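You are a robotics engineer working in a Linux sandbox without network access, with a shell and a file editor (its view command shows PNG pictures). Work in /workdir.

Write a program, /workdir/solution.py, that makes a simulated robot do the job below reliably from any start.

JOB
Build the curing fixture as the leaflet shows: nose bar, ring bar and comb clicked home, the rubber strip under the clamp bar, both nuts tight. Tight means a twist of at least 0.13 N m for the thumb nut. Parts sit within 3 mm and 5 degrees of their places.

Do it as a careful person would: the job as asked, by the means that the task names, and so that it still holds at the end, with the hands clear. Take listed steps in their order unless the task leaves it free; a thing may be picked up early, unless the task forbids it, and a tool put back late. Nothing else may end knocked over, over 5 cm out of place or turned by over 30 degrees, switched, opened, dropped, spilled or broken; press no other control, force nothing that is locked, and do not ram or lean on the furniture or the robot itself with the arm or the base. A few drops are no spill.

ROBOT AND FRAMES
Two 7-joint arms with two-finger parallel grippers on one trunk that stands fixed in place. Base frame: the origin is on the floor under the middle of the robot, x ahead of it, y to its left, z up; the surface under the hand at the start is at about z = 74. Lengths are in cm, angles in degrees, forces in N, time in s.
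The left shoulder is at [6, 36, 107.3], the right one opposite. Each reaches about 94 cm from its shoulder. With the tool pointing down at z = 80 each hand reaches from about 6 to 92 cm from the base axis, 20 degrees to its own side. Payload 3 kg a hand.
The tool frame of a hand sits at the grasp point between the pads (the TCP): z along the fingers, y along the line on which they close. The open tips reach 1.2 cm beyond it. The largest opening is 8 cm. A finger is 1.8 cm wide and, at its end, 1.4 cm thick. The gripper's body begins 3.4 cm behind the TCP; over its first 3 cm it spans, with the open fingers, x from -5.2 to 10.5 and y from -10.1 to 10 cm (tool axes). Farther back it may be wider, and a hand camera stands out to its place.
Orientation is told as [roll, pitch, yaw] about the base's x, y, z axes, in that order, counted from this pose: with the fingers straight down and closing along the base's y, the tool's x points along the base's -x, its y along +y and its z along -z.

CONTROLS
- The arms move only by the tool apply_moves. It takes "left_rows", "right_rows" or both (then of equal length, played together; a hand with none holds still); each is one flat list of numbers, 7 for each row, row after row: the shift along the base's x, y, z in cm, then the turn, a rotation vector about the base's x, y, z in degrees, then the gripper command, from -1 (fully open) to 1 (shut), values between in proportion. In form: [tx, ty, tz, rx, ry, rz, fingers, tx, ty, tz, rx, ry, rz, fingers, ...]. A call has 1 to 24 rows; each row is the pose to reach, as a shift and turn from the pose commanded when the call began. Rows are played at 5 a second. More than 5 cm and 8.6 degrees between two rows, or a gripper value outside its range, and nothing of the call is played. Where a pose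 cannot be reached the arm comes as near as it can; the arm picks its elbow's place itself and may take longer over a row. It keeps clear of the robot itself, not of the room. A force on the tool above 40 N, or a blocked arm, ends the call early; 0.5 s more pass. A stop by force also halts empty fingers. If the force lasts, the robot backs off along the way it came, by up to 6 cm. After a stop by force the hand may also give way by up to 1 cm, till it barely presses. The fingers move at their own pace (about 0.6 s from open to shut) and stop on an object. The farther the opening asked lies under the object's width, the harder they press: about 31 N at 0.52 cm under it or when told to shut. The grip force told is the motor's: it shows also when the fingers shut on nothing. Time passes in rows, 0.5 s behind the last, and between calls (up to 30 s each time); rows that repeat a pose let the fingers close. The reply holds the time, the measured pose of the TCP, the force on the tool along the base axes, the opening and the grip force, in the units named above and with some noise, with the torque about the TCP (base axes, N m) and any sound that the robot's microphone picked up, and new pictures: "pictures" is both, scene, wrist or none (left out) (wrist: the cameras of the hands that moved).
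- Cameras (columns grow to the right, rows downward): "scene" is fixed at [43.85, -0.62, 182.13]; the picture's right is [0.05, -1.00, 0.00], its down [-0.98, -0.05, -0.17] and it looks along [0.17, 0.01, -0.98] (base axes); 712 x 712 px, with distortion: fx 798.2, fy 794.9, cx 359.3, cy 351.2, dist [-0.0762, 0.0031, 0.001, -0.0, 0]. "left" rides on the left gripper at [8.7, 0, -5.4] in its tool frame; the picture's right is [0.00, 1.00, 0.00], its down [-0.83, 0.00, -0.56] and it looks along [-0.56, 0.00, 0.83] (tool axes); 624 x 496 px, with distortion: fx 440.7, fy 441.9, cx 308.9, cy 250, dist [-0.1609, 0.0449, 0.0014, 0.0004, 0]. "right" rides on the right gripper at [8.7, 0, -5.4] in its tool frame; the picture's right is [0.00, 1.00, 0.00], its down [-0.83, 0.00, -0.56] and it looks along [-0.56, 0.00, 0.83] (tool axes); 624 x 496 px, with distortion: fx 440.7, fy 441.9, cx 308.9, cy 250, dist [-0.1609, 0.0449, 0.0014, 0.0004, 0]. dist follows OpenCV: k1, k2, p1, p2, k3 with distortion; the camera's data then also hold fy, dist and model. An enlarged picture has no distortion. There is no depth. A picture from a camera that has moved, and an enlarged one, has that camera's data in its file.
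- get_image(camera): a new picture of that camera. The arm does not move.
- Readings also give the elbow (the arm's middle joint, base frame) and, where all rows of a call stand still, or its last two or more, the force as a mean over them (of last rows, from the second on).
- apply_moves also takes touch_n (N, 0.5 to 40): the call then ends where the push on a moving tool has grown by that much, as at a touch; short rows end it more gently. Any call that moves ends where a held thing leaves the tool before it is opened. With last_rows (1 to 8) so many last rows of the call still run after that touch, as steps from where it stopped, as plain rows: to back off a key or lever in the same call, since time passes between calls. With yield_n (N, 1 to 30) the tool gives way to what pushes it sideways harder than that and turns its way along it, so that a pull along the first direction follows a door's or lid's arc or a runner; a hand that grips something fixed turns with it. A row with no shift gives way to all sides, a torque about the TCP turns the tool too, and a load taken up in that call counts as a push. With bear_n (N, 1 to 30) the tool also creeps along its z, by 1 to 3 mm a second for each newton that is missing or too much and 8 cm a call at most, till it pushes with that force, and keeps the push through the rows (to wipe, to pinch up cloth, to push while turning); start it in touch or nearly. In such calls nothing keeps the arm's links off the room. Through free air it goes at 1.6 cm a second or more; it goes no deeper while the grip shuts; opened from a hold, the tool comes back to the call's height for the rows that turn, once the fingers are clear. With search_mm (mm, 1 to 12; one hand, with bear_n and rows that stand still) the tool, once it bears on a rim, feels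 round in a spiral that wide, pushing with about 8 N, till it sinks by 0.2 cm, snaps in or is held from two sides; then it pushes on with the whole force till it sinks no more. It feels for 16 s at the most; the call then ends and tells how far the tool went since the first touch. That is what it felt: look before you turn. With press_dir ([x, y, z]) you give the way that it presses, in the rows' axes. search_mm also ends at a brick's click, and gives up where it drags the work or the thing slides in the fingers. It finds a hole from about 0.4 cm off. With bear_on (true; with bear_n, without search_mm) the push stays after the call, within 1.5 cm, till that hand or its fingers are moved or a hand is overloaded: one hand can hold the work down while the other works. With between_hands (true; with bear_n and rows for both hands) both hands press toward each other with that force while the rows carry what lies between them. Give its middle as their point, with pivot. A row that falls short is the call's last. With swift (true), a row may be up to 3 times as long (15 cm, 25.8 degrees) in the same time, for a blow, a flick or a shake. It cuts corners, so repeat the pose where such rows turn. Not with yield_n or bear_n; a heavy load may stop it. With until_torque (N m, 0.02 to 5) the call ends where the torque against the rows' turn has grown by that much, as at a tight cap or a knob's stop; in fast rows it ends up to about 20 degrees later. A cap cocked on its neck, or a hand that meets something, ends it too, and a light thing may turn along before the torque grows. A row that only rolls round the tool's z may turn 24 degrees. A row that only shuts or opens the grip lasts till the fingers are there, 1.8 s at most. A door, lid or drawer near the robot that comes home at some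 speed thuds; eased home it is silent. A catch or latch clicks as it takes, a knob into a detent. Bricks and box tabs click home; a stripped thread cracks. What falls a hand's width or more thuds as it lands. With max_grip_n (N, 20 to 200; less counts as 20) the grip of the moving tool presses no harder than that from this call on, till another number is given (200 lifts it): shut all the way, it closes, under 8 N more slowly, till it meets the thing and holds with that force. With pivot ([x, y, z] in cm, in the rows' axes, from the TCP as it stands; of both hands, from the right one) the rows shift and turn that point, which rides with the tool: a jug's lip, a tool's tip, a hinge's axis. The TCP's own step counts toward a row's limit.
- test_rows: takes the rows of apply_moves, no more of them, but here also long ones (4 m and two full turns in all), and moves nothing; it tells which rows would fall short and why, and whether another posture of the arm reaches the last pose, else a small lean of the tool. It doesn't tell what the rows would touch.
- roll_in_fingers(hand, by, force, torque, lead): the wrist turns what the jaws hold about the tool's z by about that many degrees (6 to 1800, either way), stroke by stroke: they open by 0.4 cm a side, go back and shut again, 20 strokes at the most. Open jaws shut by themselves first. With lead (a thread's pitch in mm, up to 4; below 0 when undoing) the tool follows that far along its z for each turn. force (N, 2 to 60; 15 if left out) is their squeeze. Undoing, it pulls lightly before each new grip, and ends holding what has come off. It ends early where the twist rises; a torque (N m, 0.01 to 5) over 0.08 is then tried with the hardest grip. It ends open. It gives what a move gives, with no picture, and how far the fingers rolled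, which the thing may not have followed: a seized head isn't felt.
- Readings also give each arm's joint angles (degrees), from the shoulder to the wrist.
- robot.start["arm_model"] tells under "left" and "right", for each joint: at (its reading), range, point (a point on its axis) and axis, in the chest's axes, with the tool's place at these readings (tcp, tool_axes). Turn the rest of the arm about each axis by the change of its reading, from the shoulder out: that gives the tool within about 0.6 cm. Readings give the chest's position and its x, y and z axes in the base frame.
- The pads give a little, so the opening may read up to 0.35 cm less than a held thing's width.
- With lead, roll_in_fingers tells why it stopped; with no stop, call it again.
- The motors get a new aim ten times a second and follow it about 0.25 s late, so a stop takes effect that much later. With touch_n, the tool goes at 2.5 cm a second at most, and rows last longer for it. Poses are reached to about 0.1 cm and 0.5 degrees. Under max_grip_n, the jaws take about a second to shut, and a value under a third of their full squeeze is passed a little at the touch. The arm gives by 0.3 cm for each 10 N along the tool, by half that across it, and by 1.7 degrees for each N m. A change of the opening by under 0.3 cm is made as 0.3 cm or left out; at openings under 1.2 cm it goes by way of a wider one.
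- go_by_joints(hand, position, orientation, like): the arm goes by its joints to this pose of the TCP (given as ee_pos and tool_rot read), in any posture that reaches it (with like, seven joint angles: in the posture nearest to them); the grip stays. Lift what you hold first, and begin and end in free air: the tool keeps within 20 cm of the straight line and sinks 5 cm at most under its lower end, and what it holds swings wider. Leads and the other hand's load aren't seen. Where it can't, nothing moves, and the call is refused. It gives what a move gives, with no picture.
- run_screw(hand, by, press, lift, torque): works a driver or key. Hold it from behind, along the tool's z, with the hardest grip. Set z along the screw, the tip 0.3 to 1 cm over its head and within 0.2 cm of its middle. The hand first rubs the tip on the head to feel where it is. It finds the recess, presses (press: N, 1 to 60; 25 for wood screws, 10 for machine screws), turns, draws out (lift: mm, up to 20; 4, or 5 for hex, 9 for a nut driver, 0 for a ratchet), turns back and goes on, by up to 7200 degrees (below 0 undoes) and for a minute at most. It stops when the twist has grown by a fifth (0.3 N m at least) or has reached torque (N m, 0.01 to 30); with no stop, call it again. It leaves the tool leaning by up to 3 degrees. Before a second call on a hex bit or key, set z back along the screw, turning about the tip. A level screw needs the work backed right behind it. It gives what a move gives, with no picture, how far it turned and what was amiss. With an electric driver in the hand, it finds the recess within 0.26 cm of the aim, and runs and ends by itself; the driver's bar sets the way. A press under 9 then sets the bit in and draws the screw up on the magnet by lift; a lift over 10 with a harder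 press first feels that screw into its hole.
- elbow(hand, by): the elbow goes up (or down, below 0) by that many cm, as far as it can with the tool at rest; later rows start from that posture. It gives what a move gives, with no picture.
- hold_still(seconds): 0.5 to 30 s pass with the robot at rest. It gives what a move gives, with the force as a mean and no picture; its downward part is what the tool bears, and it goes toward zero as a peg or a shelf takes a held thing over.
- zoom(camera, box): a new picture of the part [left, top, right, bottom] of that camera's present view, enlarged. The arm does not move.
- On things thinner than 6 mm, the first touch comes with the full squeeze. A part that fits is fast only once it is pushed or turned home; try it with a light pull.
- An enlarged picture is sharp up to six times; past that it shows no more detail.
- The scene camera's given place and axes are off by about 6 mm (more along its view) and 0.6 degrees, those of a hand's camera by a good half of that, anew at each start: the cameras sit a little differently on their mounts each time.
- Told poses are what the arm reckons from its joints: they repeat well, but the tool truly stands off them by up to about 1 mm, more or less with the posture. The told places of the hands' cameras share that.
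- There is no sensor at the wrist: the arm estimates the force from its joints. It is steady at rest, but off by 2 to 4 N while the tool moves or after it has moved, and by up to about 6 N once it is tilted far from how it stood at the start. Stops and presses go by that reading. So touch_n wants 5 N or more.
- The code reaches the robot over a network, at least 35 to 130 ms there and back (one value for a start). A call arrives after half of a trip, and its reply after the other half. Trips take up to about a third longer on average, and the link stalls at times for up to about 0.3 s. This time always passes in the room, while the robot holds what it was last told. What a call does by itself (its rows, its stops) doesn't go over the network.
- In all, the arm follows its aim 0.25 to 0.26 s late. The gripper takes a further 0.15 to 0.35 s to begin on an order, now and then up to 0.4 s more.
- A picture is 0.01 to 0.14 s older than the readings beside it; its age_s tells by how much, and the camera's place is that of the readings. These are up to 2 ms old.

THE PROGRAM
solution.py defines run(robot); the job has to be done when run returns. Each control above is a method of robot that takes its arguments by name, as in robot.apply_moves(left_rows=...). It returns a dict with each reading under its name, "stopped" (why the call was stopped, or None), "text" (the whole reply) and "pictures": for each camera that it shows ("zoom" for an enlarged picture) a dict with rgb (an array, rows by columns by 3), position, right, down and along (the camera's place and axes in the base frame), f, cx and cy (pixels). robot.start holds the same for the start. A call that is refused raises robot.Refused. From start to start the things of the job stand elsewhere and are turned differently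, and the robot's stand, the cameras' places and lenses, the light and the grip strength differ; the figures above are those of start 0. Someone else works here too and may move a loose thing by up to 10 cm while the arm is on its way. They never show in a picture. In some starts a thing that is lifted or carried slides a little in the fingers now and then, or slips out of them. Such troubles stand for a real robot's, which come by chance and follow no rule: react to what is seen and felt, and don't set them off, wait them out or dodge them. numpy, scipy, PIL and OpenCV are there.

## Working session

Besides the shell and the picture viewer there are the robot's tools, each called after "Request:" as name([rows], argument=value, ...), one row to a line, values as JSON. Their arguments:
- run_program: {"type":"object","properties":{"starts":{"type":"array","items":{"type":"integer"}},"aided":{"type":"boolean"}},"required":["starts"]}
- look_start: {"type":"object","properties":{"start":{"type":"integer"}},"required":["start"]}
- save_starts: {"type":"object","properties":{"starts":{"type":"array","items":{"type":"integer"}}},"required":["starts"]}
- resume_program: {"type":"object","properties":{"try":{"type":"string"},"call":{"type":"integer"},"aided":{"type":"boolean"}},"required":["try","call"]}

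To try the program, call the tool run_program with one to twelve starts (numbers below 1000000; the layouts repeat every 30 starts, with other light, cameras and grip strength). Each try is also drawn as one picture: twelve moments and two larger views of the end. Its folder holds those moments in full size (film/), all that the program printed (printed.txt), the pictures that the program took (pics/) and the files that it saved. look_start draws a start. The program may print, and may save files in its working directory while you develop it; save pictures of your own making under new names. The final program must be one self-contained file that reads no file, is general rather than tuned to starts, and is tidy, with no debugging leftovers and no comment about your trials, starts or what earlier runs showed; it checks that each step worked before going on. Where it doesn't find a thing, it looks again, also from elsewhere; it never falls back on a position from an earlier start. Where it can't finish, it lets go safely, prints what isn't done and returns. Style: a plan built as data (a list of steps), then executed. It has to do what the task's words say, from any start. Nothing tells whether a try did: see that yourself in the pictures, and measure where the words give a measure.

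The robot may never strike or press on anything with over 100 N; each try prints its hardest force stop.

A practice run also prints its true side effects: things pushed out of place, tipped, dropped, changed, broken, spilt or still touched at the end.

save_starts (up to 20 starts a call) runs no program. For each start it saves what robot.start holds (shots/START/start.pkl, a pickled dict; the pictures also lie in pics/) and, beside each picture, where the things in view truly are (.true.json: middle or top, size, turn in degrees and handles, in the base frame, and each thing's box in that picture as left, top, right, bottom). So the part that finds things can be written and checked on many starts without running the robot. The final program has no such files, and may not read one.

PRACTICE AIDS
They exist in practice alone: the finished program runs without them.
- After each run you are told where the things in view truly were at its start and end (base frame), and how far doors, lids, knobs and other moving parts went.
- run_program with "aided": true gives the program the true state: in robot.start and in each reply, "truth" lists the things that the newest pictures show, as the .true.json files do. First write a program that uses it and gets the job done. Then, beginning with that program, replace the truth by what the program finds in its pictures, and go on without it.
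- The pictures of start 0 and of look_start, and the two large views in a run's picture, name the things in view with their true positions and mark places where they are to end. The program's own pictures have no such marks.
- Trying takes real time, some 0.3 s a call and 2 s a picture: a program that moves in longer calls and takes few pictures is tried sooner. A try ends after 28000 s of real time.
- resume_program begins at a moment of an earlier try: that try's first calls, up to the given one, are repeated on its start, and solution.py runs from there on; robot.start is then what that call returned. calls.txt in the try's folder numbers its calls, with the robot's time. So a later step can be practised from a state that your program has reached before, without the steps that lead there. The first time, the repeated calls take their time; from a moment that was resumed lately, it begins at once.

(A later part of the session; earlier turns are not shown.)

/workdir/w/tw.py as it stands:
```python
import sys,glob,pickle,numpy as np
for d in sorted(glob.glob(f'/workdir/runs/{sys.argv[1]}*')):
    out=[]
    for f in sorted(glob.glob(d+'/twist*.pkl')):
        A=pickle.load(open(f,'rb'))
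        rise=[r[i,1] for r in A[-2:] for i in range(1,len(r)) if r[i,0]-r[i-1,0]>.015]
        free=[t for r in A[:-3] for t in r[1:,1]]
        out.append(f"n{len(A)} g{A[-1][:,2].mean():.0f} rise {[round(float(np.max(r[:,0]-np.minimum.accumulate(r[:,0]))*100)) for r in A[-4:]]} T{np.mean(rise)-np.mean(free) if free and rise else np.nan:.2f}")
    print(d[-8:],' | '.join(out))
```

Request:
run_program(starts=[335,336,337,338,339,340,341,342,343,344,345,346])

```text
start 335: the program ran to its end; ended at 1086 s after 604 calls; force stops 0; side effects: none; picture: runs/066_start335/film.png
truly, at the start (base frame, cm): fixture plate middle [62.2, -34.1, 76.6], turned 157.0 degrees; rubber strip middle [75.0, -18.3, 74.4], turned 110.0 degrees; clamp bar middle [57.3, -16.8, 74.4], turned 111.0 degrees; slotted nose bar middle [82.9, -25.5, 74.4], turned 103.0 degrees; brass ring bar middle [75.2, 6.6, 74.4], turned 20.0 degrees; cord comb middle [78.4, -6.0, 74.5], turned 80.0 degrees; thumb nut middle [70.4, -6.1, 74.7], turned 40.0 degrees; thumb nut middle [77.7, -32.7, 74.7], turned 134.0 degrees; blue connector middle [74.0, 28.0, 77.2], turned -90.0 degrees; beige connector middle [74.0, 31.2, 77.2], turned -90.0 degrees; blue connector middle [74.0, 34.4, 77.2], turned -90.0 degrees; teal connector middle [74.0, 37.6, 77.2], turned -90.0 degrees; connector rack middle [74.0, 36.0, 74.8], turned -90.0 degrees; beige connector middle [74.0, 40.8, 77.2], turned -90.0 degrees; teal connector middle [74.0, 44.0, 77.2], turned -90.0 degrees; holder knob middle [83.5, 40.0, 75.4], turned -90.0 degrees
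truly, at the end (base frame, cm): fixture plate middle [50.0, 1.6, 76.6], turned 179.0 degrees; rubber strip middle [50.1, 6.3, 77.1], turned -2.0 degrees; clamp bar middle [50.1, 6.3, 77.9], turned -2.0 degrees; slotted nose bar middle [49.8, -3.2, 77.2], turned -1.0 degrees; brass ring bar middle [49.9, 0.0, 77.2], turned -1.0 degrees; cord comb middle [50.0, 3.0, 77.7], turned -1.0 degrees; thumb nut middle [45.9, 6.4, 79.0], turned -61.0 degrees; thumb nut middle [54.3, 6.2, 79.0], turned 43.0 degrees; polishing holder middle [77.0, 56.0, 77.2], turned -90.0 degrees
[121s #64]  push nose bar ('nose bar', array([-3.41, -0.79]), '', 'right', '(84.03,-24.51,74.45 h103.1)', '(82.57,-24.42,74.45 h70.0)')
[1086s #604] The fixture is built.

start 336: the program ran to its end; ended at 1064 s after 578 calls; force stops 0; side effects: none; picture: runs/066_start336/film.png
truly, at the start (base frame, cm): fixture plate middle [63.2, -1.1, 76.6], turned -136.0 degrees; rubber strip middle [45.4, 21.6, 74.4], turned 71.0 degrees; clamp bar middle [60.3, 13.4, 74.4], turned -6.0 degrees; slotted nose bar middle [64.4, -17.4, 74.4], turned 27.0 degrees; brass ring bar middle [40.2, 1.3, 74.4], turned -139.0 degrees; cord comb middle [48.9, 3.7, 74.5], turned -97.0 degrees; thumb nut middle [48.2, -23.5, 74.7], turned 88.0 degrees; thumb nut middle [49.5, -17.7, 74.7], turned 88.0 degrees; blue connector middle [59.0, 38.0, 77.2], turned -90.0 degrees; beige connector middle [59.0, 41.2, 77.2], turned -90.0 degrees; blue connector middle [59.0, 44.4, 77.2], turned -90.0 degrees; teal connector middle [59.0, 47.6, 77.2], turned -90.0 degrees; connector rack middle [59.0, 46.0, 74.8], turned -90.0 degrees; beige connector middle [59.0, 50.8, 77.2], turned -90.0 degrees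; holder knob middle [68.5, 50.0, 75.4], turned -90.0 degrees; teal connector middle [59.0, 54.0, 77.2], turned -90.0 degrees
truly, at the end (base frame, cm): fixture plate middle [55.9, -1.0, 76.6], turned -178.0 degrees; rubber strip middle [55.8, 3.7, 77.1], turned -177.0 degrees; clamp bar middle [55.7, 3.6, 77.9], turned -178.0 degrees; slotted nose bar middle [56.1, -5.8, 77.2], turned 2.0 degrees; brass ring bar middle [56.0, -2.6, 77.2], turned 2.0 degrees; cord comb middle [55.9, 0.4, 77.7], turned -178.0 degrees; thumb nut middle [59.9, 3.8, 79.0], turned -68.0 degrees; thumb nut middle [51.5, 3.5, 79.0], turned -11.0 degrees; blue connector middle [59.0, 38.0, 77.2], turned -90.0 degrees; beige connector middle [59.0, 41.2, 77.2], turned -90.0 degrees; connector rack middle [59.0, 46.0, 74.8], turned -90.0 degrees
[1064s #578] The fixture is built.

start 337: the program ran to its end; ended at 1134 s after 608 calls; force stops 0; side effects: none; picture: runs/066_start337/film.png
truly, at the start (base frame, cm): fixture plate middle [60.4, 2.3, 76.6], turned 178.0 degrees; rubber strip middle [62.6, 31.0, 74.4], turned 21.0 degrees; clamp bar middle [46.1, 10.4, 74.4], turned -14.0 degrees; slotted nose bar middle [56.9, -25.1, 74.4], turned 115.0 degrees; brass ring bar middle [69.2, 13.7, 74.4], turned -102.0 degrees; cord comb middle [38.0, 2.1, 74.5], turned -37.0 degrees; thumb nut middle [58.1, -13.7, 74.7], turned 147.0 degrees; thumb nut middle [52.0, -11.3, 74.7], turned -93.0 degrees; blue connector middle [59.0, 48.0, 77.2], turned -90.0 degrees; beige connector middle [59.0, 51.2, 77.2], turned -90.0 degrees; leaflet middle [85.4, 1.2, 87.3], turned -95.0 degrees; connector rack middle [59.0, 56.0, 74.8], turned -90.0 degrees
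truly, at the end (base frame, cm): fixture plate middle [54.5, -0.9, 76.6], turned 177.0 degrees; rubber strip middle [54.7, 3.7, 77.1], turned -3.0 degrees; clamp bar middle [54.7, 3.8, 77.9], turned 177.0 degrees; slotted nose bar middle [54.2, -5.7, 77.2], turned -3.0 degrees; brass ring bar middle [54.4, -2.5, 77.2], turned -3.0 degrees; cord comb middle [54.5, 0.4, 77.7], turned 177.0 degrees; thumb nut middle [58.9, 3.5, 79.0], turned -29.0 degrees; thumb nut middle [50.5, 4.0, 79.0], turned 162.0 degrees; blue connector middle [59.0, 48.0, 77.2], turned -90.0 degrees; beige connector middle [59.0, 51.2, 77.2], turned -90.0 degrees; blue connector middle [59.0, 54.4, 77.2], turned -90.0 degrees; teal connector middle [59.0, 57.6, 77.2], turned -90.0 degrees; connector rack middle [59.0, 56.0, 74.8], turned -90.0 degrees
[176s #100]  push ring bar ('ring bar', array([-5.86,  1.31]), '', 'left', '(69.19,13.94,74.45 h77.4)', '(63.33,15.25,74.45 h77.4)')
[394s #241]   the right hand shut to 0.0 cm on a part of 1.6 cm
[1134s #608] The fixture is built.

start 338: the program ran to its end; ended at 1092 s after 564 calls; force stops 0; side effects: none; picture: runs/066_start338/film.png
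truly, at the start (base frame, cm): fixture plate middle [58.8, -1.9, 76.6], turned 156.0 degrees; rubber strip middle [59.9, 17.7, 74.4], turned -51.0 degrees; clamp bar middle [81.8, 5.4, 74.4], turned 79.0 degrees; slotted nose bar middle [75.0, -4.2, 74.4], turned 167.0 degrees; brass ring bar middle [76.9, 20.6, 74.4], turned -23.0 degrees; cord comb middle [76.7, -16.7, 74.5], turned 3.0 degrees; thumb nut middle [75.7, 5.0, 74.7], turned -9.0 degrees; thumb nut middle [70.2, 11.6, 74.7], turned -52.0 degrees; blue connector middle [74.0, 43.0, 77.2], turned -90.0 degrees; beige connector middle [74.0, 46.2, 77.2], turned -90.0 degrees; blue connector middle [74.0, 49.4, 77.2], turned -90.0 degrees; teal connector middle [74.0, 52.6, 77.2], turned -90.0 degrees; connector rack middle [74.0, 51.0, 74.8], turned -90.0 degrees; beige connector middle [74.0, 55.8, 77.2], turned -90.0 degrees; teal connector middle [74.0, 59.0, 77.2], turned -90.0 degrees
truly, at the end (base frame, cm): fixture plate middle [49.9, -0.5, 76.6], turned 177.0 degrees; rubber strip middle [50.1, 4.2, 77.1], turned -2.0 degrees; clamp bar middle [50.1, 4.1, 77.9], turned 177.0 degrees; slotted nose bar middle [49.7, -5.3, 77.2], turned 177.0 degrees; brass ring bar middle [49.8, -2.1, 77.2], turned -3.0 degrees; cord comb middle [50.0, 0.9, 77.7], turned -3.0 degrees; thumb nut middle [45.9, 4.3, 79.0], turned 79.0 degrees; thumb nut middle [54.3, 4.0, 79.0], turned -172.0 degrees; holder knob middle [83.5, 55.0, 75.4], turned -90.0 degrees
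[344s #216]  push clamp bar ('clamp bar', array([-2.95,  0.52]), '', 'left', '(81.88,4.48,74.40 h80.0)', '(78.93,5.00,74.40 h80.0)')
[1092s #564] The fixture is built.

start 339: the program ran to its end; ended at 410 s after 192 calls; force stops 0; side effects: none; picture: runs/066_start339/film.png
truly, at the start (base frame, cm): fixture plate middle [73.7, 0.9, 76.6], turned -111.0 degrees; rubber strip middle [71.7, 18.7, 74.4], turned 136.0 degrees; clamp bar middle [66.7, -13.7, 74.4], turned -14.0 degrees; slotted nose bar middle [54.7, 3.6, 74.4], turned -72.0 degrees; brass ring bar middle [61.6, 3.7, 74.4], turned -86.0 degrees; cord comb middle [76.5, -24.9, 74.5], turned -171.0 degrees; thumb nut middle [88.5, -23.0, 74.7], turned 20.0 degrees; thumb nut middle [64.3, -18.4, 74.7], turned 87.0 degrees; blue connector middle [74.0, 43.0, 77.2], turned -90.0 degrees; beige connector middle [74.0, 46.2, 77.2], turned -90.0 degrees
truly, at the end (base frame, cm): fixture plate middle [68.9, 1.1, 77.1], turned -125.0 degrees; rubber strip middle [71.7, 18.7, 74.4], turned 136.0 degrees; clamp bar middle [66.7, -13.7, 74.4], turned -14.0 degrees; slotted nose bar middle [58.7, 15.6, 74.4], turned -60.0 degrees; brass ring bar middle [61.6, 3.7, 74.5], turned -86.0 degrees; cord comb middle [76.5, -24.9, 74.5], turned -171.0 degrees; thumb nut middle [88.5, -23.0, 74.7], turned 20.0 degrees; thumb nut middle [64.3, -18.4, 74.7], turned 87.0 degrees; blue connector middle [74.0, 43.0, 77.2], turned -90.0 degrees; beige connector middle [74.0, 46.2, 77.2], turned -90.0 degrees; blue connector middle [74.0, 49.4, 77.2], turned -90.0 degrees; connector rack middle [74.0, 51.0, 74.8], turned -90.0 degrees; holder knob middle [83.5, 55.0, 75.4], turned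 -90.0 degrees
[88s #53]   the plate slipped out of the right hand
[116s #66]   the right hand does not get to its place
[181s #102]   the left hand met something on its way down
[209s #115]   the right hand does not get to its place
[234s #126]   the left hand met something on its way down
[258s #135]   the left hand met something on its way down
[287s #145]   the right hand met something on its way down
[311s #155]   the left hand met something on its way down
[332s #164]   the left hand met something on its way down
[357s #174]   the left hand met something on its way down
[380s #182]   the plate is not where it was
[403s #190]   the left hand met something on its way down
[410s #192] Stopped: the left hand met something on its way down. Not done: stand the plate where both hands reach it; check the left camera against the plate; check the right camera against the plate; lay the nose bar on its pins; click the nose bar home; lay the ring bar on its pins; click the ring bar home; stand the comb in its pocket; click the comb home; lay the rubber strip over the studs; lay the clamp bar on the strip; set the first nut on its stud; run the first nut down; set the second nut on its stud; run the second nut down; tighten the first nut; tighten the second nut; try the first nut again; make sure that all catches still hold; take the hands clear

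start 340: the program ran to its end; ended at 1094 s after 594 calls; force stops 0; side effects: none; picture: runs/066_start340/film.png
truly, at the start (base frame, cm): fixture plate middle [69.0, -2.3, 76.6], turned 92.0 degrees; rubber strip middle [66.4, 22.5, 74.4], turned -166.0 degrees; clamp bar middle [58.7, -6.0, 74.4], turned 105.0 degrees; slotted nose bar middle [65.0, -23.0, 74.4], turned -65.0 degrees; brass ring bar middle [70.2, 12.1, 74.4], turned 47.0 degrees; cord comb middle [47.6, 0.8, 74.5], turned 19.0 degrees; thumb nut middle [57.7, -21.6, 74.7], turned -52.0 degrees; thumb nut middle [77.4, 9.2, 74.7], turned 81.0 degrees; blue connector middle [69.0, 38.0, 77.2], turned -90.0 degrees; beige connector middle [69.0, 41.2, 77.2], turned -90.0 degrees; blue connector middle [69.0, 44.4, 77.2], turned -90.0 degrees; teal connector middle [69.0, 47.6, 77.2], turned -90.0 degrees; connector rack middle [69.0, 46.0, 74.8], turned -90.0 degrees; beige connector middle [69.0, 50.8, 77.2], turned -90.0 degrees
truly, at the end (base frame, cm): fixture plate middle [46.0, 0.4, 76.6], turned -10.0 degrees; rubber strip middle [45.2, -4.2, 77.1], turned 170.0 degrees; clamp bar middle [45.2, -4.2, 77.9], turned -10.0 degrees; slotted nose bar middle [46.8, 5.2, 77.2], turned -10.0 degrees; brass ring bar middle [46.3, 2.0, 77.2], turned 170.0 degrees; cord comb middle [45.7, -0.9, 77.7], turned -10.0 degrees; thumb nut middle [49.3, -4.9, 79.0], turned 142.0 degrees; thumb nut middle [41.0, -3.5, 79.0], turned -148.0 degrees; blue connector middle [69.0, 38.0, 77.2], turned -90.0 degrees; beige connector middle [69.0, 41.2, 77.2], turned -90.0 degrees; blue connector middle [69.0, 44.4, 77.2], turned -90.0 degrees; teal connector middle [69.0,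 47.6, 77.2], turned -90.0 degrees; beige connector middle [69.0, 50.8, 77.2], turned -90.0 degrees; connector rack middle [69.0, 46.0, 74.8], turned -90.0 degrees; holder knob middle [78.5, 50.0, 75.4], turned -90.0 degrees
[1094s #594] The fixture is built.

start 341: the program ran to its end; ended at 1127 s after 616 calls; force stops 0; side effects: none; picture: runs/066_start341/film.png
truly, at the start (base frame, cm): fixture plate middle [49.2, -18.4, 76.6], turned -99.0 degrees; rubber strip middle [61.7, 4.6, 74.4], turned -4.0 degrees; clamp bar middle [63.4, -9.2, 74.4], turned 62.0 degrees; slotted nose bar middle [68.6, -36.3, 74.4], turned -124.0 degrees; brass ring bar middle [54.6, 10.9, 74.4], turned 137.0 degrees; cord comb middle [50.4, -44.0, 74.5], turned 53.0 degrees; thumb nut middle [62.8, -19.8, 74.7], turned -175.0 degrees; thumb nut middle [73.8, -20.7, 74.7], turned 62.0 degrees; blue connector middle [64.0, 28.0, 77.2], turned -90.0 degrees; beige connector middle [64.0, 31.2, 77.2], turned -90.0 degrees; blue connector middle [64.0, 34.4, 77.2], turned -90.0 degrees; teal connector middle [64.0, 37.6, 77.2], turned -90.0 degrees
truly, at the end (base frame, cm): fixture plate middle [45.8, -3.5, 76.6], turned 175.0 degrees; rubber strip middle [46.2, 1.2, 77.1], turned -4.0 degrees; clamp bar middle [46.2, 1.3, 77.9], turned -5.0 degrees; slotted nose bar middle [45.4, -8.2, 77.2], turned 175.0 degrees; brass ring bar middle [45.7, -5.1, 77.2], turned 175.0 degrees; cord comb middle [46.0, -2.1, 77.7], turned -5.0 degrees; thumb nut middle [42.0, 1.6, 79.0], turned 87.0 degrees; thumb nut middle [50.4, 0.9, 79.0], turned -59.0 degrees; blue connector middle [64.0, 34.4, 77.2], turned -90.0 degrees; beige connector middle [64.0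, 31.2, 77.2], turned -90.0 degrees; blue connector middle [64.0, 28.0, 77.2], turned -90.0 degrees; connector rack middle [64.0, 36.0, 74.8], turned -90.0 degrees; leaflet middle [90.1, -21.2, 87.3], turned -85.0 degrees; leaflet middle [91.4, 56.0, 87.3], turned -90.0 degrees
[53s #33]   the plate slipped out of the right hand
[152s #81]   the nose bar slipped out of the right hand
[416s #260]   the clamp bar slipped out of the right hand
[1127s #616] The fixture is built.

start 342: the program ran to its end; ended at 1309 s after 710 calls; force stops 0; side effects: none; picture: runs/066_start342/film.png
truly, at the start (base frame, cm): fixture plate middle [56.6, -9.9, 76.6], turned -107.0 degrees; rubber strip middle [56.5, 6.4, 74.4], turned 159.0 degrees; clamp bar middle [71.0, 9.6, 74.4], turned 80.0 degrees; slotted nose bar middle [71.8, -22.7, 74.4], turned -16.0 degrees; brass ring bar middle [58.7, -1.0, 74.4], turned -179.0 degrees; cord comb middle [70.6, -10.9, 74.5], turned -96.0 degrees; thumb nut middle [65.7, -33.9, 74.7], turned -25.0 degrees; thumb nut middle [77.0, -30.0, 74.7], turned -95.0 degrees; blue connector middle [69.0, 28.0, 77.2], turned -90.0 degrees; beige connector middle [69.0, 31.2, 77.2], turned -90.0 degrees; blue connector middle [69.0, 34.4, 77.2], turned -90.0 degrees; teal connector middle [69.0, 37.6, 77.2], turned -90.0 degrees; connector rack middle [69.0, 36.0, 74.8], turned -90.0 degrees
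truly, at the end (base frame, cm): fixture plate middle [45.9, -6.5, 76.6], turned -180.0 degrees; rubber strip middle [45.8, -1.8, 77.1], turned 0.0 degrees; clamp bar middle [45.8, -1.8, 77.9], turned 1.0 degrees; slotted nose bar middle [45.9, -11.3, 77.2], turned 0.0 degrees; brass ring bar middle [45.9, -8.1, 77.2], turned -180.0 degrees; cord comb middle [45.9, -5.1, 77.7], turned -180.0 degrees; thumb nut middle [50.1, -1.8, 79.0], turned -142.0 degrees; thumb nut middle [41.7, -1.8, 79.0], turned -145.0 degrees; teal connector middle [69.0, 37.6, 77.2], turned -90.0 degrees; blue connector middle [69.0, 34.4, 77.2], turned -90.0 degrees; beige connector middle [69.0, 40.8, 77.2], turned -90.0 degrees; beige connector middle [69.0, 31.2, 77.2], turned -90.0 degrees; blue connector middle [69.0, 28.0, 77.2], turned -90.0 degrees; connector rack middle [69.0, 36.0, 74.8], turned -90.0 degrees
[59s #36]   the plate slipped out of the right hand
[160s #87]   the nose bar slipped out of the right hand
[221s #129]   the right hand met something on its way down
[299s #174]  trace ring bar 0.75 0.90 0 (-8.73,-1.99,-2.14 h-1.9) tilt [0.   0.09] t012
[760s #402]   the thumb nut slipped out of the right hand
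[795s #422]   the thumb nut slipped out of the right hand
[1309s #710] The fixture is built.

start 343: the program ran to its end; ended at 1143 s after 626 calls; force stops 0; side effects: none; picture: runs/066_start343/film.png
truly, at the start (base frame, cm): fixture plate middle [67.3, -7.2, 76.6], turned 125.0 degrees; rubber strip middle [58.1, 10.2, 74.4], turned 138.0 degrees; clamp bar middle [40.5, -0.2, 74.4], turned 12.0 degrees; slotted nose bar middle [55.9, -39.5, 74.4], turned 96.0 degrees; brass ring bar middle [52.2, -7.1, 74.4], turned 127.0 degrees; cord comb middle [50.0, -34.0, 74.5], turned 100.0 degrees; thumb nut middle [59.0, -20.8, 74.7], turned -51.0 degrees; thumb nut middle [64.6, -18.5, 74.7], turned -11.0 degrees; blue connector middle [64.0, 28.0, 77.2], turned -90.0 degrees; beige connector middle [64.0, 31.2, 77.2], turned -90.0 degrees; blue connector middle [64.0, 34.4, 77.2], turned -90.0 degrees; teal connector middle [64.0, 37.6, 77.2], turned -90.0 degrees; connector rack middle [64.0, 36.0, 74.8], turned -90.0 degrees; beige connector middle [64.0, 40.8, 77.2], turned -90.0 degrees; teal connector middle [64.0, 44.0, 77.2], turned -90.0 degrees; holder knob middle [73.5, 40.0, 75.4], turned -90.0 degrees
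truly, at the end (base frame, cm): fixture plate middle [53.3, -3.2, 76.6], turned -8.0 degrees; rubber strip middle [52.7, -7.9, 77.1], turned 171.0 degrees; clamp bar middle [52.7, -7.9, 77.9], turned 172.0 degrees; slotted nose bar middle [54.0, 1.5, 77.2], turned -8.0 degrees; brass ring bar middle [53.6, -1.6, 77.2], turned 172.0 degrees; cord comb middle [53.1, -4.6, 77.7], turned -8.0 degrees; thumb nut middle [48.5, -7.3, 79.0], turned -43.0 degrees; thumb nut middle [56.8, -8.5, 79.0], turned 114.0 degrees; beige connector middle [64.0, 31.2, 77.2], turned -90.0 degrees; blue connector middle [64.0, 28.0, 77.2], turned -90.0 degrees; connector rack middle [64.0, 36.0, 74.8], turned -90.0 degrees
[172s #94]   the right hand shut to 0.0 cm on a part of 2.0 cm
[1143s #626] The fixture is built.

start 344: the program ran to its end; ended at 1072 s after 569 calls; force stops 0; side effects: none; picture: runs/066_start344/film.png
truly, at the start (base frame, cm): fixture plate middle [69.8, -4.0, 76.6], turned -70.0 degrees; rubber strip middle [61.8, 22.8, 74.4], turned 7.0 degrees; clamp bar middle [76.1, 16.1, 74.4], turned -82.0 degrees; slotted nose bar middle [48.0, -24.5, 74.4], turned -104.0 degrees; brass ring bar middle [58.1, 13.3, 74.4], turned -124.0 degrees; cord comb middle [51.3, -2.4, 74.5], turned 16.0 degrees; thumb nut middle [59.0, -30.7, 74.7], turned -59.0 degrees; thumb nut middle [70.7, -18.4, 74.7], turned -166.0 degrees; blue connector middle [69.0, 38.0, 77.2], turned -90.0 degrees; beige connector middle [69.0, 41.2, 77.2], turned -90.0 degrees; blue connector middle [69.0, 44.4, 77.2], turned -90.0 degrees; teal connector middle [69.0, 47.6, 77.2], turned -90.0 degrees; connector rack middle [69.0, 46.0, 74.8], turned -90.0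 degrees; beige connector middle [69.0, 50.8, 77.2], turned -90.0 degrees; teal connector middle [69.0, 54.0, 77.2], turned -90.0 degrees; leaflet middle [94.3, 1.0, 87.3], turned -86.0 degrees
truly, at the end (base frame, cm): fixture plate middle [45.3, 9.4, 76.6], turned -10.0 degrees; rubber strip middle [44.5, 4.7, 77.1], turned -10.0 degrees; clamp bar middle [44.5, 4.7, 77.9], turned -10.0 degrees; slotted nose bar middle [46.1, 14.1, 77.2], turned -10.0 degrees; brass ring bar middle [45.6, 10.9, 77.2], turned -10.0 degrees; cord comb middle [45.1, 8.0, 77.7], turned 170.0 degrees; thumb nut middle [48.6, 4.0, 79.0], turned 87.0 degrees; thumb nut middle [40.3, 5.5, 79.0], turned 178.0 degrees; blue connector middle [69.0, 38.0, 77.2], turned -90.0 degrees; beige connector middle [69.0, 41.2, 77.2], turned -90.0 degrees; connector rack middle [69.0, 46.0, 74.8], turned -90.0 degrees
[336s #219]  push clamp bar ('clamp bar', array([-5.94, -0.83]), '', 'left', '(76.36,16.44,74.40 h98.0)', '(70.42,15.61,74.40 h98.0)')
[372s #241]   the clamp bar slipped out of the left hand
[1072s #569] The fixture is built.

start 345: the program ran to its end; ended at 1094 s after 549 calls; force stops 0; side effects: none; picture: runs/066_start345/film.png
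truly, at the start (base frame, cm): fixture plate middle [70.7, -20.7, 76.6], turned -2.0 degrees; rubber strip middle [56.1, 0.5, 74.4], turned 10.0 degrees; clamp bar middle [77.0, 12.8, 74.4], turned 131.0 degrees; slotted nose bar middle [77.8, -33.8, 74.4], turned 74.0 degrees; brass ring bar middle [76.0, -2.6, 74.4], turned -127.0 degrees; cord comb middle [67.0, -32.4, 74.5], turned -40.0 degrees; thumb nut middle [73.4, -11.4, 74.7], turned -162.0 degrees; thumb nut middle [51.5, -30.1, 74.7], turned -165.0 degrees; blue connector middle [69.0, 28.0, 77.2], turned -90.0 degrees; beige connector middle [69.0, 31.2, 77.2], turned -90.0 degrees; blue connector middle [69.0, 34.4, 77.2], turned -90.0 degrees; teal connector middle [69.0, 37.6, 77.2], turned -90.0 degrees; connector rack middle [69.0, 36.0, 74.8], turned -90.0 degrees; beige connector middle [69.0, 40.8, 77.2], turned -90.0 degrees; teal connector middle [69.0, 44.0, 77.2], turned -90.0 degrees; holder knob middle [78.5, 40.0, 75.4], turned -90.0 degrees
truly, at the end (base frame, cm): fixture plate middle [46.6, 9.0, 76.6], turned 175.0 degrees; rubber strip middle [47.0, 13.7, 77.1], turned 175.0 degrees; clamp bar middle [47.0, 13.6, 77.9], turned 175.0 degrees; slotted nose bar middle [46.2, 4.2, 77.2], turned 175.0 degrees; brass ring bar middle [46.5, 7.4, 77.2], turned -5.0 degrees; cord comb middle [46.7, 10.4, 77.7], turned 175.0 degrees; thumb nut middle [51.2, 13.3, 79.0], turned 61.0 degrees; thumb nut middle [42.9, 14.1, 79.0], turned 115.0 degrees; beige connector middle [69.0, 31.2, 77.2], turned -90.0 degrees; blue connector middle [69.0, 28.0, 77.2], turned -90.0 degrees; connector rack middle [69.0, 36.0, 74.8], turned -90.0 degrees
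[1094s #549] The fixture is built.

start 346: the program ran to its end; ended at 1200 s after 644 calls; force stops 0; side effects: none; picture: runs/066_start346/film.png
truly, at the start (base frame, cm): fixture plate middle [62.3, -7.5, 76.6], turned 153.0 degrees; rubber strip middle [54.4, 20.9, 74.4], turned 58.0 degrees; clamp bar middle [65.5, 19.9, 74.4], turned -111.0 degrees; slotted nose bar middle [40.3, -18.4, 74.4], turned 30.0 degrees; brass ring bar middle [64.0, 7.2, 74.4], turned -9.0 degrees; cord comb middle [52.1, -25.8, 74.5], turned -30.0 degrees; thumb nut middle [68.0, -31.4, 74.7], turned 163.0 degrees; thumb nut middle [56.6, -19.8, 74.7], turned -83.0 degrees; blue connector middle [59.0, 38.0, 77.2], turned -90.0 degrees; beige connector middle [59.0, 41.2, 77.2], turned -90.0 degrees; blue connector middle [59.0, 44.4, 77.2], turned -90.0 degrees; teal connector middle [59.0, 47.6, 77.2], turned -90.0 degrees; connector rack middle [59.0, 46.0, 74.8], turned -90.0 degrees; leaflet middle [85.2, 2.6, 87.3], turned -92.0 degrees; holder knob middle [68.5, 50.0, 75.4], turned -90.0 degrees
truly, at the end (base frame, cm): fixture plate middle [47.4, 0.0, 76.6], turned -12.0 degrees; rubber strip middle [46.5, -4.6, 77.1], turned 168.0 degrees; clamp bar middle [46.5, -4.6, 77.9], turned -11.0 degrees; slotted nose bar middle [48.4, 4.7, 77.2], turned 168.0 degrees; brass ring bar middle [47.7, 1.6, 77.2], turned -12.0 degrees; cord comb middle [47.1, -1.3, 77.7], turned -12.0 degrees; thumb nut middle [42.3, -3.7, 79.0], turned 96.0 degrees; thumb nut middle [50.6, -5.4, 79.0], turned 1.0 degrees; blue connector middle [59.0, 38.0, 77.2], turned -90.0 degrees; connector rack middle [59.0, 46.0, 74.8], turned -90.0 degrees
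[275s #171]   the comb slipped out of the right hand
[383s #249]   the clamp bar slipped out of the left hand
[403s #259]  push clamp bar ('clamp bar', array([-5.62,  2.11]), '', 'left', '(68.39,18.71,74.40 h69.4)', '(62.78,20.83,74.40 h69.4)')
[482s #306]   the right hand shut to 0.0 cm on a part of 1.9 cm
[1200s #644] The fixture is built.
```

```bash
cd /workdir; python3 w/tw.py 066
```

```text
start335 n8 g44 rise [0, 3, 9, 9] T0.23 | n7 g44 rise [0, 2, 9, 9] T0.33 | n2 g44 rise [9, 9] Tnan
start336 n5 g33 rise [0, 0, 10, 10] T0.28 | n6 g33 rise [0, 0, 10, 10] T0.24 | n2 g33 rise [10, 10] Tnan
start337 n9 g41 rise [0, 0, 10, 10] T0.24 | n6 g41 rise [0, 0, 12, 10] T0.35 | n2 g41 rise [10, 12] Tnan
start338 n6 g34 rise [0, 0, 11, 9] T0.28 | n5 g34 rise [0, 0, 5, 11] T0.27 | n2 g34 rise [12, 11] Tnan
start339 
start340 n8 g40 rise [0, 0, 10, 10] T0.29 | n7 g40 rise [0, 0, 10, 7] T0.19 | n2 g40 rise [10, 10] Tnan
start341 n8 g33 rise [0, 4, 7, 7] T0.20 | n7 g33 rise [0, 0, 7, 7] T0.29 | n2 g33 rise [7, 7] Tnan
start342 n7 g33 rise [0, 0, 9, 11] T0.28 | n8 g33 rise [4, 4, 11, 11] T0.18 | n2 g33 rise [11, 11] Tnan
start343 n7 g33 rise [0, 0, 8, 11] T0.16 | n8 g33 rise [0, 0, 11, 11] T0.24 | n2 g33 rise [11, 11] Tnan
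start344 n6 g37 rise [0, 0, 6, 12] T0.19 | n7 g37 rise [0, 0, 6, 12] T0.25 | n2 g37 rise [12, 12] Tnan
start345 n5 g33 rise [0, 0, 5, 10] T0.22 | n6 g33 rise [0, 0, 10, 10] T0.20 | n2 g33 rise [10, 10] Tnan
start346 n7 g43 rise [0, 0, 11, 11] T0.23 | n7 g43 rise [0, 0, 8, 11] T0.27 | n2 g43 rise [11, 11] Tnan
```

```bash
cd /workdir; ls; ls src w; wc -l src/*.py; ls -d */ | head -100
```

```text
__pycache__
old
pics
runs
shots
solution.py
src
src_v1_backup
src_v2_backup
src_v3_backup
src_v5_backup
src_v6_backup
src_v7_backup
start0
w
src:
a_geom.py
b_shapes.py
c_vision.py
d_bench.py
e_arms.py
f_place.py
g_handle.py
h_job.py

w:
a.png
a1.txt
a2.txt
b.png
ba0.py
balk.py
build.sh
c1.py
c2.py
chaos.py
col.py
dbg.py
dev.py
drag_t.py
ed.py
exp1.py
exp2.py
exp3.py
exp4.py
exp5.py
exp6.py
exp7.py
exp8.py
exp9.py
exp_common.py
exp_res.py
fitdbg.py
geo1.py
geo2.py
geo2b.py
giveup.py
held.pkl
held1.py
held2.py
held3.py
held4.py
lay.py
lib.py
lib0.py
m0.png
m12.png
m18.png
m20.py
m6.png
maps.py
mc1.txt
mc2.txt
mc_one.py
mc_show.py
mont.py
moved.py
moved_mc.py
nutpost.py
only_survey.py
ov.py
plan_mc.py
posts.py
probe.py
resume_fresh.py
resume_t.py
seat1.py
seat2.py
seat3.py
seat4.py
seat5.py
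seats.pkl
shape0.py
show.py
slips.py
solution_v4.py
st1.py
state.py
t.py
t1.py
t257.py
t257b.py
t257c.py
t_find.py
tr.py
tr2.py
tr3.py
trace_only.py
tv.py
tw.py
v.png
v1.py
wall.py
x_lean.py
x_nut.py
x_twist.py
   104 src/a_geom.py
   264 src/b_shapes.py
   216 src/c_vision.py
   364 src/d_bench.py
   277 src/e_arms.py
   162 src/f_place.py
   464 src/g_handle.py
   291 src/h_job.py
  2142 total
__pycache__/
old/
pics/
runs/
shots/
src/
src_v1_backup/
src_v2_backup/
src_v3_backup/
src_v5_backup/
src_v6_backup/
src_v7_backup/
start0/
w/
```

```bash
cd /workdir; cat src/a_geom.py src/b_shapes.py
```

```text
"""Builds the curing fixture of the leaflet with two arms and their hand cameras."""
import itertools
from dataclasses import dataclass, field, replace

import cv2
import numpy as np
from scipy import ndimage
from scipy.optimize import least_squares
from scipy.spatial.transform import Rotation


class Trouble(Exception):
    """Something did not turn out as the step expected."""


# ---------------------------------------------------------------- poses (4 x 4, cm, degrees)


def shift(x=0.0, y=0.0, z=0.0):
    pose = np.eye(4)
    pose[:3, 3] = x, y, z
    return pose


def turn(x=0.0, y=0.0, z=0.0):
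    """The pose that turns by this rotation vector."""
    pose = np.eye(4)
    pose[:3, :3] = cv2.Rodrigues(np.radians([x, y, z]).astype(float))[0]
    return pose


def nudge(six):
    """The pose made of a shift (first three numbers) and a rotation vector (last three)."""
    return shift(*six[:3]) @ turn(*six[3:])


def inverse(pose):
    back = np.eye(4)
    back[:3, :3] = pose[:3, :3].T
    back[:3, 3] = -pose[:3, :3].T @ pose[:3, 3]
    return back


def carry(pose, points):
    return np.asarray(points, float) @ pose[:3, :3].T + pose[:3, 3]


def rotation_vector(pose):
    return Rotation.from_matrix(pose[:3, :3]).as_rotvec(degrees=True)


def offset(a, b):
    """The six numbers that nudge pose a onto pose b."""
    step = inverse(a) @ b
    return np.r_[step[:3, 3], rotation_vector(step)]


def difference(a, b):
    """Distance and angle between two poses."""
    six = offset(a, b)
    return np.linalg.norm(six[:3]), np.linalg.norm(six[3:])


def apart(a, b):
    """Distance between two poses, seen from above."""
    return np.linalg.norm((a - b)[:2, 3])


def heading(pose):
    """Direction of the pose's x axis, seen from above."""
    return np.degrees(np.arctan2(pose[1, 0], pose[0, 0]))


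def at_height(pose, z):
    return shift(z=z - pose[2, 3]) @ pose


def level(pose, z):
    return shift(pose[0, 3], pose[1, 3], z) @ turn(z=heading(pose))


def unit(vectors):
    vectors = np.asarray(vectors, float)
    return vectors / np.maximum(np.linalg.norm(vectors, axis=-1, keepdims=True), 1e-9)


def wrap(angle, period=360.0):
    return (angle + period / 2) % period - period / 2


def corners(pose, half):
    return carry(pose, np.array(list(itertools.product((-1, 1), repeat=3))) * half)


def box_points(low, high, step):
    """Points all over the surface of a box."""
    axes = [np.linspace(a, b, 1 + int(np.ceil((b - a) / step))) for a, b in zip(low, high)]
    points = np.array(list(itertools.product(*axes)))
    return points[(np.isclose(points, low) | np.isclose(points, high)).any(1)]


DOWN = turn(y=180)      # the tool with its fingers straight down and closing along y


# ---------------------------------------------------------------- the kit, as the leaflet draws it

BENCH = 74.0            # height of the bench top
PLATE_HEIGHT = 2.7      # of the plate's face over the bench
STUD_HEIGHT = 2.44      # over the plate's face, like the next two
PIN_HEIGHT = 0.73
POCKET_HEIGHT = 0.62
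POCKET_WIDTH = 1.76
POCKET_Y = -1.4
THREAD_PITCH = 0.08
TIPPED = 52             # the roll of a nut that rests on the edges of its collar and its head
TIPPED_SIZE = (1.88, 2.2, 1.82)
GREY = (0.18, 0.09, 0.35)   # a colour: log of red over green, of blue over green and of brightness, less the bench's


class Shape:
    """Edge points to look for in pictures, and boxes that hide what lies behind them."""

    def __init__(self):
        self.points, self.tangents = np.zeros((0, 3)), np.zeros((0, 3))
        self.radii = np.zeros(0)        # not 0 on a rod, whose edge lies this far to the side
        self.solids = []

    def add(self, points, tangents, radius=0.0):
        self.points = np.vstack([self.points, points])
        self.tangents = np.vstack([self.tangents, unit(np.broadcast_to(tangents, np.shape(points)))])
        self.radii = np.r_[self.radii, np.full(len(points), radius)]

    def line(self, a, b, radius=0.0, step=0.2):
        a, b = np.array(a, float), np.array(b, float)
        count = max(1, round(np.linalg.norm(b - a) / step))
        self.add(a + np.outer((np.arange(count) + 0.5) / count, b - a), b - a, radius)

    def rectangle(self, half_x, low_y, high_y, z):
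        for x in (-half_x, half_x):
            self.line((x, low_y, z), (x, high_y, z), step=0.12)
        for y in (low_y, high_y):
            self.line((-half_x, y, z), (half_x, y, z))

    def circle(self, x, y, z, radius, count):
        angle = np.linspace(0, 2 * np.pi, count, endpoint=False)
        c, s = np.cos(angle), np.sin(angle)
        self.add(np.c_[x + radius * c, y + radius * s, np.full(count, z)], np.c_[-s, c, np.zeros(count)])

    def rod(self, x, y, low, high, radius):
        for side in (-radius, radius):
            self.line((x, y, low), (x, y, high), side, step=0.12)

    def solid(self, low, high):
        self.solids.append((shift(*np.add(low, high) / 2), np.subtract(high, low) / 2))

    def cylinder(self, low, high, radius):
        half = np.array([0.96 * radius, 0.26 * radius, (high - low) / 2])
        self.solids += [(shift(z=(low + high) / 2) @ turn(z=angle), half) for angle in range(0, 180, 30)]

    def placed_solids(self, pose, grow=0.0):
        return [(pose @ place, half + grow) for place, half in self.solids]

    def joined(self, other, pose):
        """A new shape: this one with the other one added at the pose."""
        shape = Shape()
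        shape.points = np.vstack([self.points, carry(pose, other.points)])
        shape.tangents = np.vstack([self.tangents, other.tangents @ pose[:3, :3].T])
        shape.radii = np.r_[self.radii, other.radii]
        shape.solids = self.solids + other.placed_solids(pose)
        return shape


def plate_shape():
    """Origin in the middle of the face; x along the bars, y toward the nose bar's pins."""
    shape = Shape()
    for z in (0, -0.7):
        shape.line((-5.0, -6.19, z), (5.0, -6.19, z))
        shape.line((-4.4, 6.19, z), (4.4, 6.19, z))
        for s in (-1, 1):
            shape.line((5.49 * s, -5.7, z), (5.49 * s, -0.1, z))
            shape.line((5.49 * s, 0, z), (4.89 * s, 1.2, z))
            shape.line((4.89 * s, 1.3, z), (4.89 * s, 5.7, z))
    for s in (-1, 1):
        for x, y in ((4.0, 4.8), (2.7, 1.6)):
            shape.rod(s * x, y, 0.08, 0.5, 0.25)
            shape.circle(s * x, y, PIN_HEIGHT, 0.155, 10)
            shape.solid((s * x - 0.12, y - 0.12, 0), (s * x + 0.12, y + 0.12, PIN_HEIGHT))
        shape.rod(4.2 * s, -4.7, 0.1, STUD_HEIGHT - 0.3, 0.255)
        shape.circle(4.2 * s, -4.7, STUD_HEIGHT, 0.15, 10)
        shape.solid((4.2 * s - 0.15, -4.85, 0), (4.2 * s + 0.15, -4.55, STUD_HEIGHT))
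    front, back = POCKET_Y - POCKET_WIDTH / 2, POCKET_Y + POCKET_WIDTH / 2
    for z in (0, POCKET_HEIGHT):
        shape.rectangle(4.63, front, back, z)
    shape.solid((-5.49, -6.19, -0.7), (5.49, 0, 0))
    shape.solid((-4.89, -6.19, -0.7), (4.89, 6.19, 0))
    for s in (-1, 1):
        shape.solid((-4.63, POCKET_Y + 0.78 * s - 0.1, 0), (4.63, POCKET_Y + 0.78 * s + 0.1, POCKET_HEIGHT))
        shape.solid((4.53 * s - 0.1, front, 0), (4.53 * s + 0.1, back, POCKET_HEIGHT))
    return shape


def bar_shape(size, hole_x, hole_radius):
    half = np.array(size) / 2 - 0.01
    shape = Shape()
    for z in (-half[2], half[2]):
        shape.rectangle(half[0], -half[1], half[1], z)
        for s in (-1, 1):
            shape.circle(s * hole_x, 0, z, hole_radius, 20)
    for sx, sy in itertools.product((-1, 1), repeat=2):
        shape.line(half * (sx, sy, -1), half * (sx, sy, 1), step=0.15)
    shape.solid(-half, half)
    return shape


def comb_shape():
    """Teeth along +z."""
    shape = Shape()
    for s in (-1, 1):
        shape.line((-4.2, 0.52 * s, -0.87), (4.2, 0.52 * s, -0.87))
        for x, z in ((4.27, -0.87), (4.3, 0.4)):
            shape.line((x * s, -0.45, z), (x * s, 0.45, z), step=0.12)
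        for x in (-4.3, 4.3):
            shape.line((x, 0.54 * s, -0.8), (x, 0.54 * s, 0.4), step=0.12)
    for x in np.arange(-8, 9) * 0.526:
        for s in (-1, 1):
            shape.line((x + 0.085 * s, -0.45, 0.88), (x + 0.085 * s, 0.45, 0.88), step=0.45)
            for y in (-0.54, 0.54):
                shape.line((x + 0.1 * s, y, 0.45), (x + 0.1 * s, y, 0.8))
    shape.solid((-4.3, -0.54, -0.87), (4.3, 0.54, 0.87))
    return shape


def nut_shape():
    """A knurled head on a collar, with the thread along z."""
    shape = Shape()
    for z, radius, count in ((0.7, 0.277, 24), (0.7, 0.92, 48), (-0.3, 0.92, 48), (-0.7, 0.54, 32), (-0.7, 0.33, 24)):
        shape.circle(0, 0, z, radius, count)
    for low, high, radius in ((-0.3, 0.7, 0.92), (-0.7, -0.3, 0.54)):
        shape.rod(0, 0, low + 0.08, high - 0.08, radius + 0.015)
        shape.cylinder(low, high, radius)
    return shape


@dataclass(eq=False)
class Kind:
    """A kind of part: origin in its middle, x along it, z up when it is built in."""
    name: str
    size: tuple
    shape: Shape
    colour: tuple
    rolls: tuple            # the turns about x in which it can lie and look different
    grip_height: float      # of the finger tips over its foot
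    striped: bool = False   # on its upper face
    count: int = 1


def bar(name, size, hole_x, colour, grip_height=0.25, striped=False):
    return Kind(name, size, bar_shape(size, hole_x, 0.29), colour, (0, 90), grip_height, striped)


NOSE_BAR = bar("nose bar", (9.3, 2.0, 0.9), 4.0, GREY, striped=True)
RING_BAR = bar("ring bar", (8.04, 1.22, 0.9), 2.7, (0.33, -0.61, 0.0), 0.5, striped=True)
STRIP = bar("rubber strip", (10.4, 1.62, 0.8), 4.2, (0.68, -0.31, 0.0))
CLAMP_BAR = bar("clamp bar", (10.4, 1.6, 0.8), 4.2, (-0.17, 0.54, -0.16))
COMB = Kind("comb", (8.6, 1.1, 1.8), comb_shape(), GREY, (0, 90, -90, 180), 0.85)
NUT = Kind("thumb nut", (1.88, 1.88, 1.4), nut_shape(), GREY, (0, TIPPED, 90, 180), 0.55, count=2)
PLATE = Kind("plate", (11.0, 12.4, 2 * PLATE_HEIGHT), plate_shape(), (0.38, 0.14, -0.3), (0,), PLATE_HEIGHT + 0.15)
KINDS = (PLATE, NOSE_BAR, RING_BAR, COMB, STRIP, CLAMP_BAR, NUT)


@dataclass(eq=False)
class Thing:
    """A part somewhere; it lies rolled about the x axis of its pose."""
    kind: Kind
    pose: np.ndarray
    roll: int = 0
    score: float = 0.0      # how well a picture bore it out
    mounted: list = field(default_factory=list)     # of the plate: the seats that have their parts
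    sure: bool = True       # False where it may have moved since it was seen
    fallen: bool = False    # may lie askew, on or against other things
    in_view: tuple = ()     # of a load: its pose in the camera's frame, and how the camera saw it at that pose

    @property
    def size(self):
        if self.roll == TIPPED:
            return np.array(TIPPED_SIZE)
        return np.abs(turn(x=self.roll)[:3, :3]) @ self.kind.size

    @property
    def round(self):
        return self.kind is NUT and self.roll % 180 == 0

    @property
    def on_edge(self):
        return self.kind is NUT and not self.round

    @property
    def width(self):
        """Where the fingers take it; they take the plate by the comb's pocket."""
        across = level(self.pose, 0)[:3, 1] @ self.pose[:3, :3]
        return {PLATE: POCKET_WIDTH, NUT: NUT.size[0]}.get(self.kind, np.abs(across) @ self.size)

    @property
    def resting_height(self):
        return BENCH + self.size[2] / 2

    @property
    def shape(self):
        shape = Shape().joined(self.kind.shape, turn(x=self.roll))
        for seat in self.mounted:
            shape = shape.joined(seat.kind.shape, seat.pose(seat.foot))
        return shape

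    def pieces(self):
        """The boxes that it takes up, each (colour, pose, half size)."""
        if self.kind is not PLATE:
            return [(self.kind.colour, self.pose, self.size / 2)]
        pieces = []
        for pose, half in PLATE.shape.placed_solids(self.pose):
            if half[:2].max() < 0.2:    # a pin or stud, of which the shape has only the core
                half = np.r_[0.26, 0.26, half[2]]
            pieces.append((PLATE.colour if half[1] > 2 else GREY, pose, half))
        for seat in self.mounted:
            pieces.append((seat.kind.colour, self.pose @ seat.pose(seat.foot), np.divide(seat.kind.size, 2)))
        return pieces


def postures(kind, pose):
    """The things of this kind that rest on the bench in some way at about this pose."""
    for roll in kind.rolls:
        thing = Thing(kind, pose, roll)
        for yaw in range(0, 360, 90 if kind is PLATE else 45 if thing.on_edge else 360):
            yield Thing(kind, level(pose, thing.resting_height) @ turn(z=yaw), roll)


def fallen(kind, pose, score):
    """The thing whose shape has this pose."""
    if kind is NUT:
        x, y, z = pose[:3, 2]
        pose = shift(*pose[:3, 3]) @ turn(z=np.degrees(np.arctan2(x, -y))) @ turn(x=np.degrees(np.arccos(z)))
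    roll = max((0, 90, 180, -90), key=lambda roll: (pose @ turn(x=-roll))[2, 2])
    return Thing(kind, pose @ turn(x=-roll), roll, score, fallen=True)


@dataclass(frozen=True)
class Seat:
    """A part's place on the plate."""
    kind: Kind
    x: float
    y: float
    foot: float     # height of the part's foot over the plate's face when it is home
    laid: float     # the same when it has only been laid on
    mouth: float    # height of the pins, studs or pocket that take it
    drop: float = 0.0   # it is let go this much higher, where the fingers have room to open

    def pose(self, foot):
        return shift(self.x, self.y, foot + self.kind.size[2] / 2)


NOSE_SEAT = Seat(NOSE_BAR, 0, 4.8, 0.07, 0.2, PIN_HEIGHT)
RING_SEAT = Seat(RING_BAR, 0, 1.6, 0.07, 0.2, PIN_HEIGHT, drop=0.33)
COMB_SEAT = Seat(COMB, 0, POCKET_Y, 0.07, 0.2, POCKET_HEIGHT)
STRIP_SEAT = Seat(STRIP, 0, -4.7, 0.0, 0.0, STUD_HEIGHT)
CLAMP_SEAT = Seat(CLAMP_BAR, 0, -4.7, 0.8, 0.8, STUD_HEIGHT)
NUT_SEATS = [Seat(NUT, x, -4.7, 1.66, 2.12, STUD_HEIGHT) for x in (-4.2, 4.2)]
CLICK_SEATS = [NOSE_SEAT, RING_SEAT, COMB_SEAT]
```

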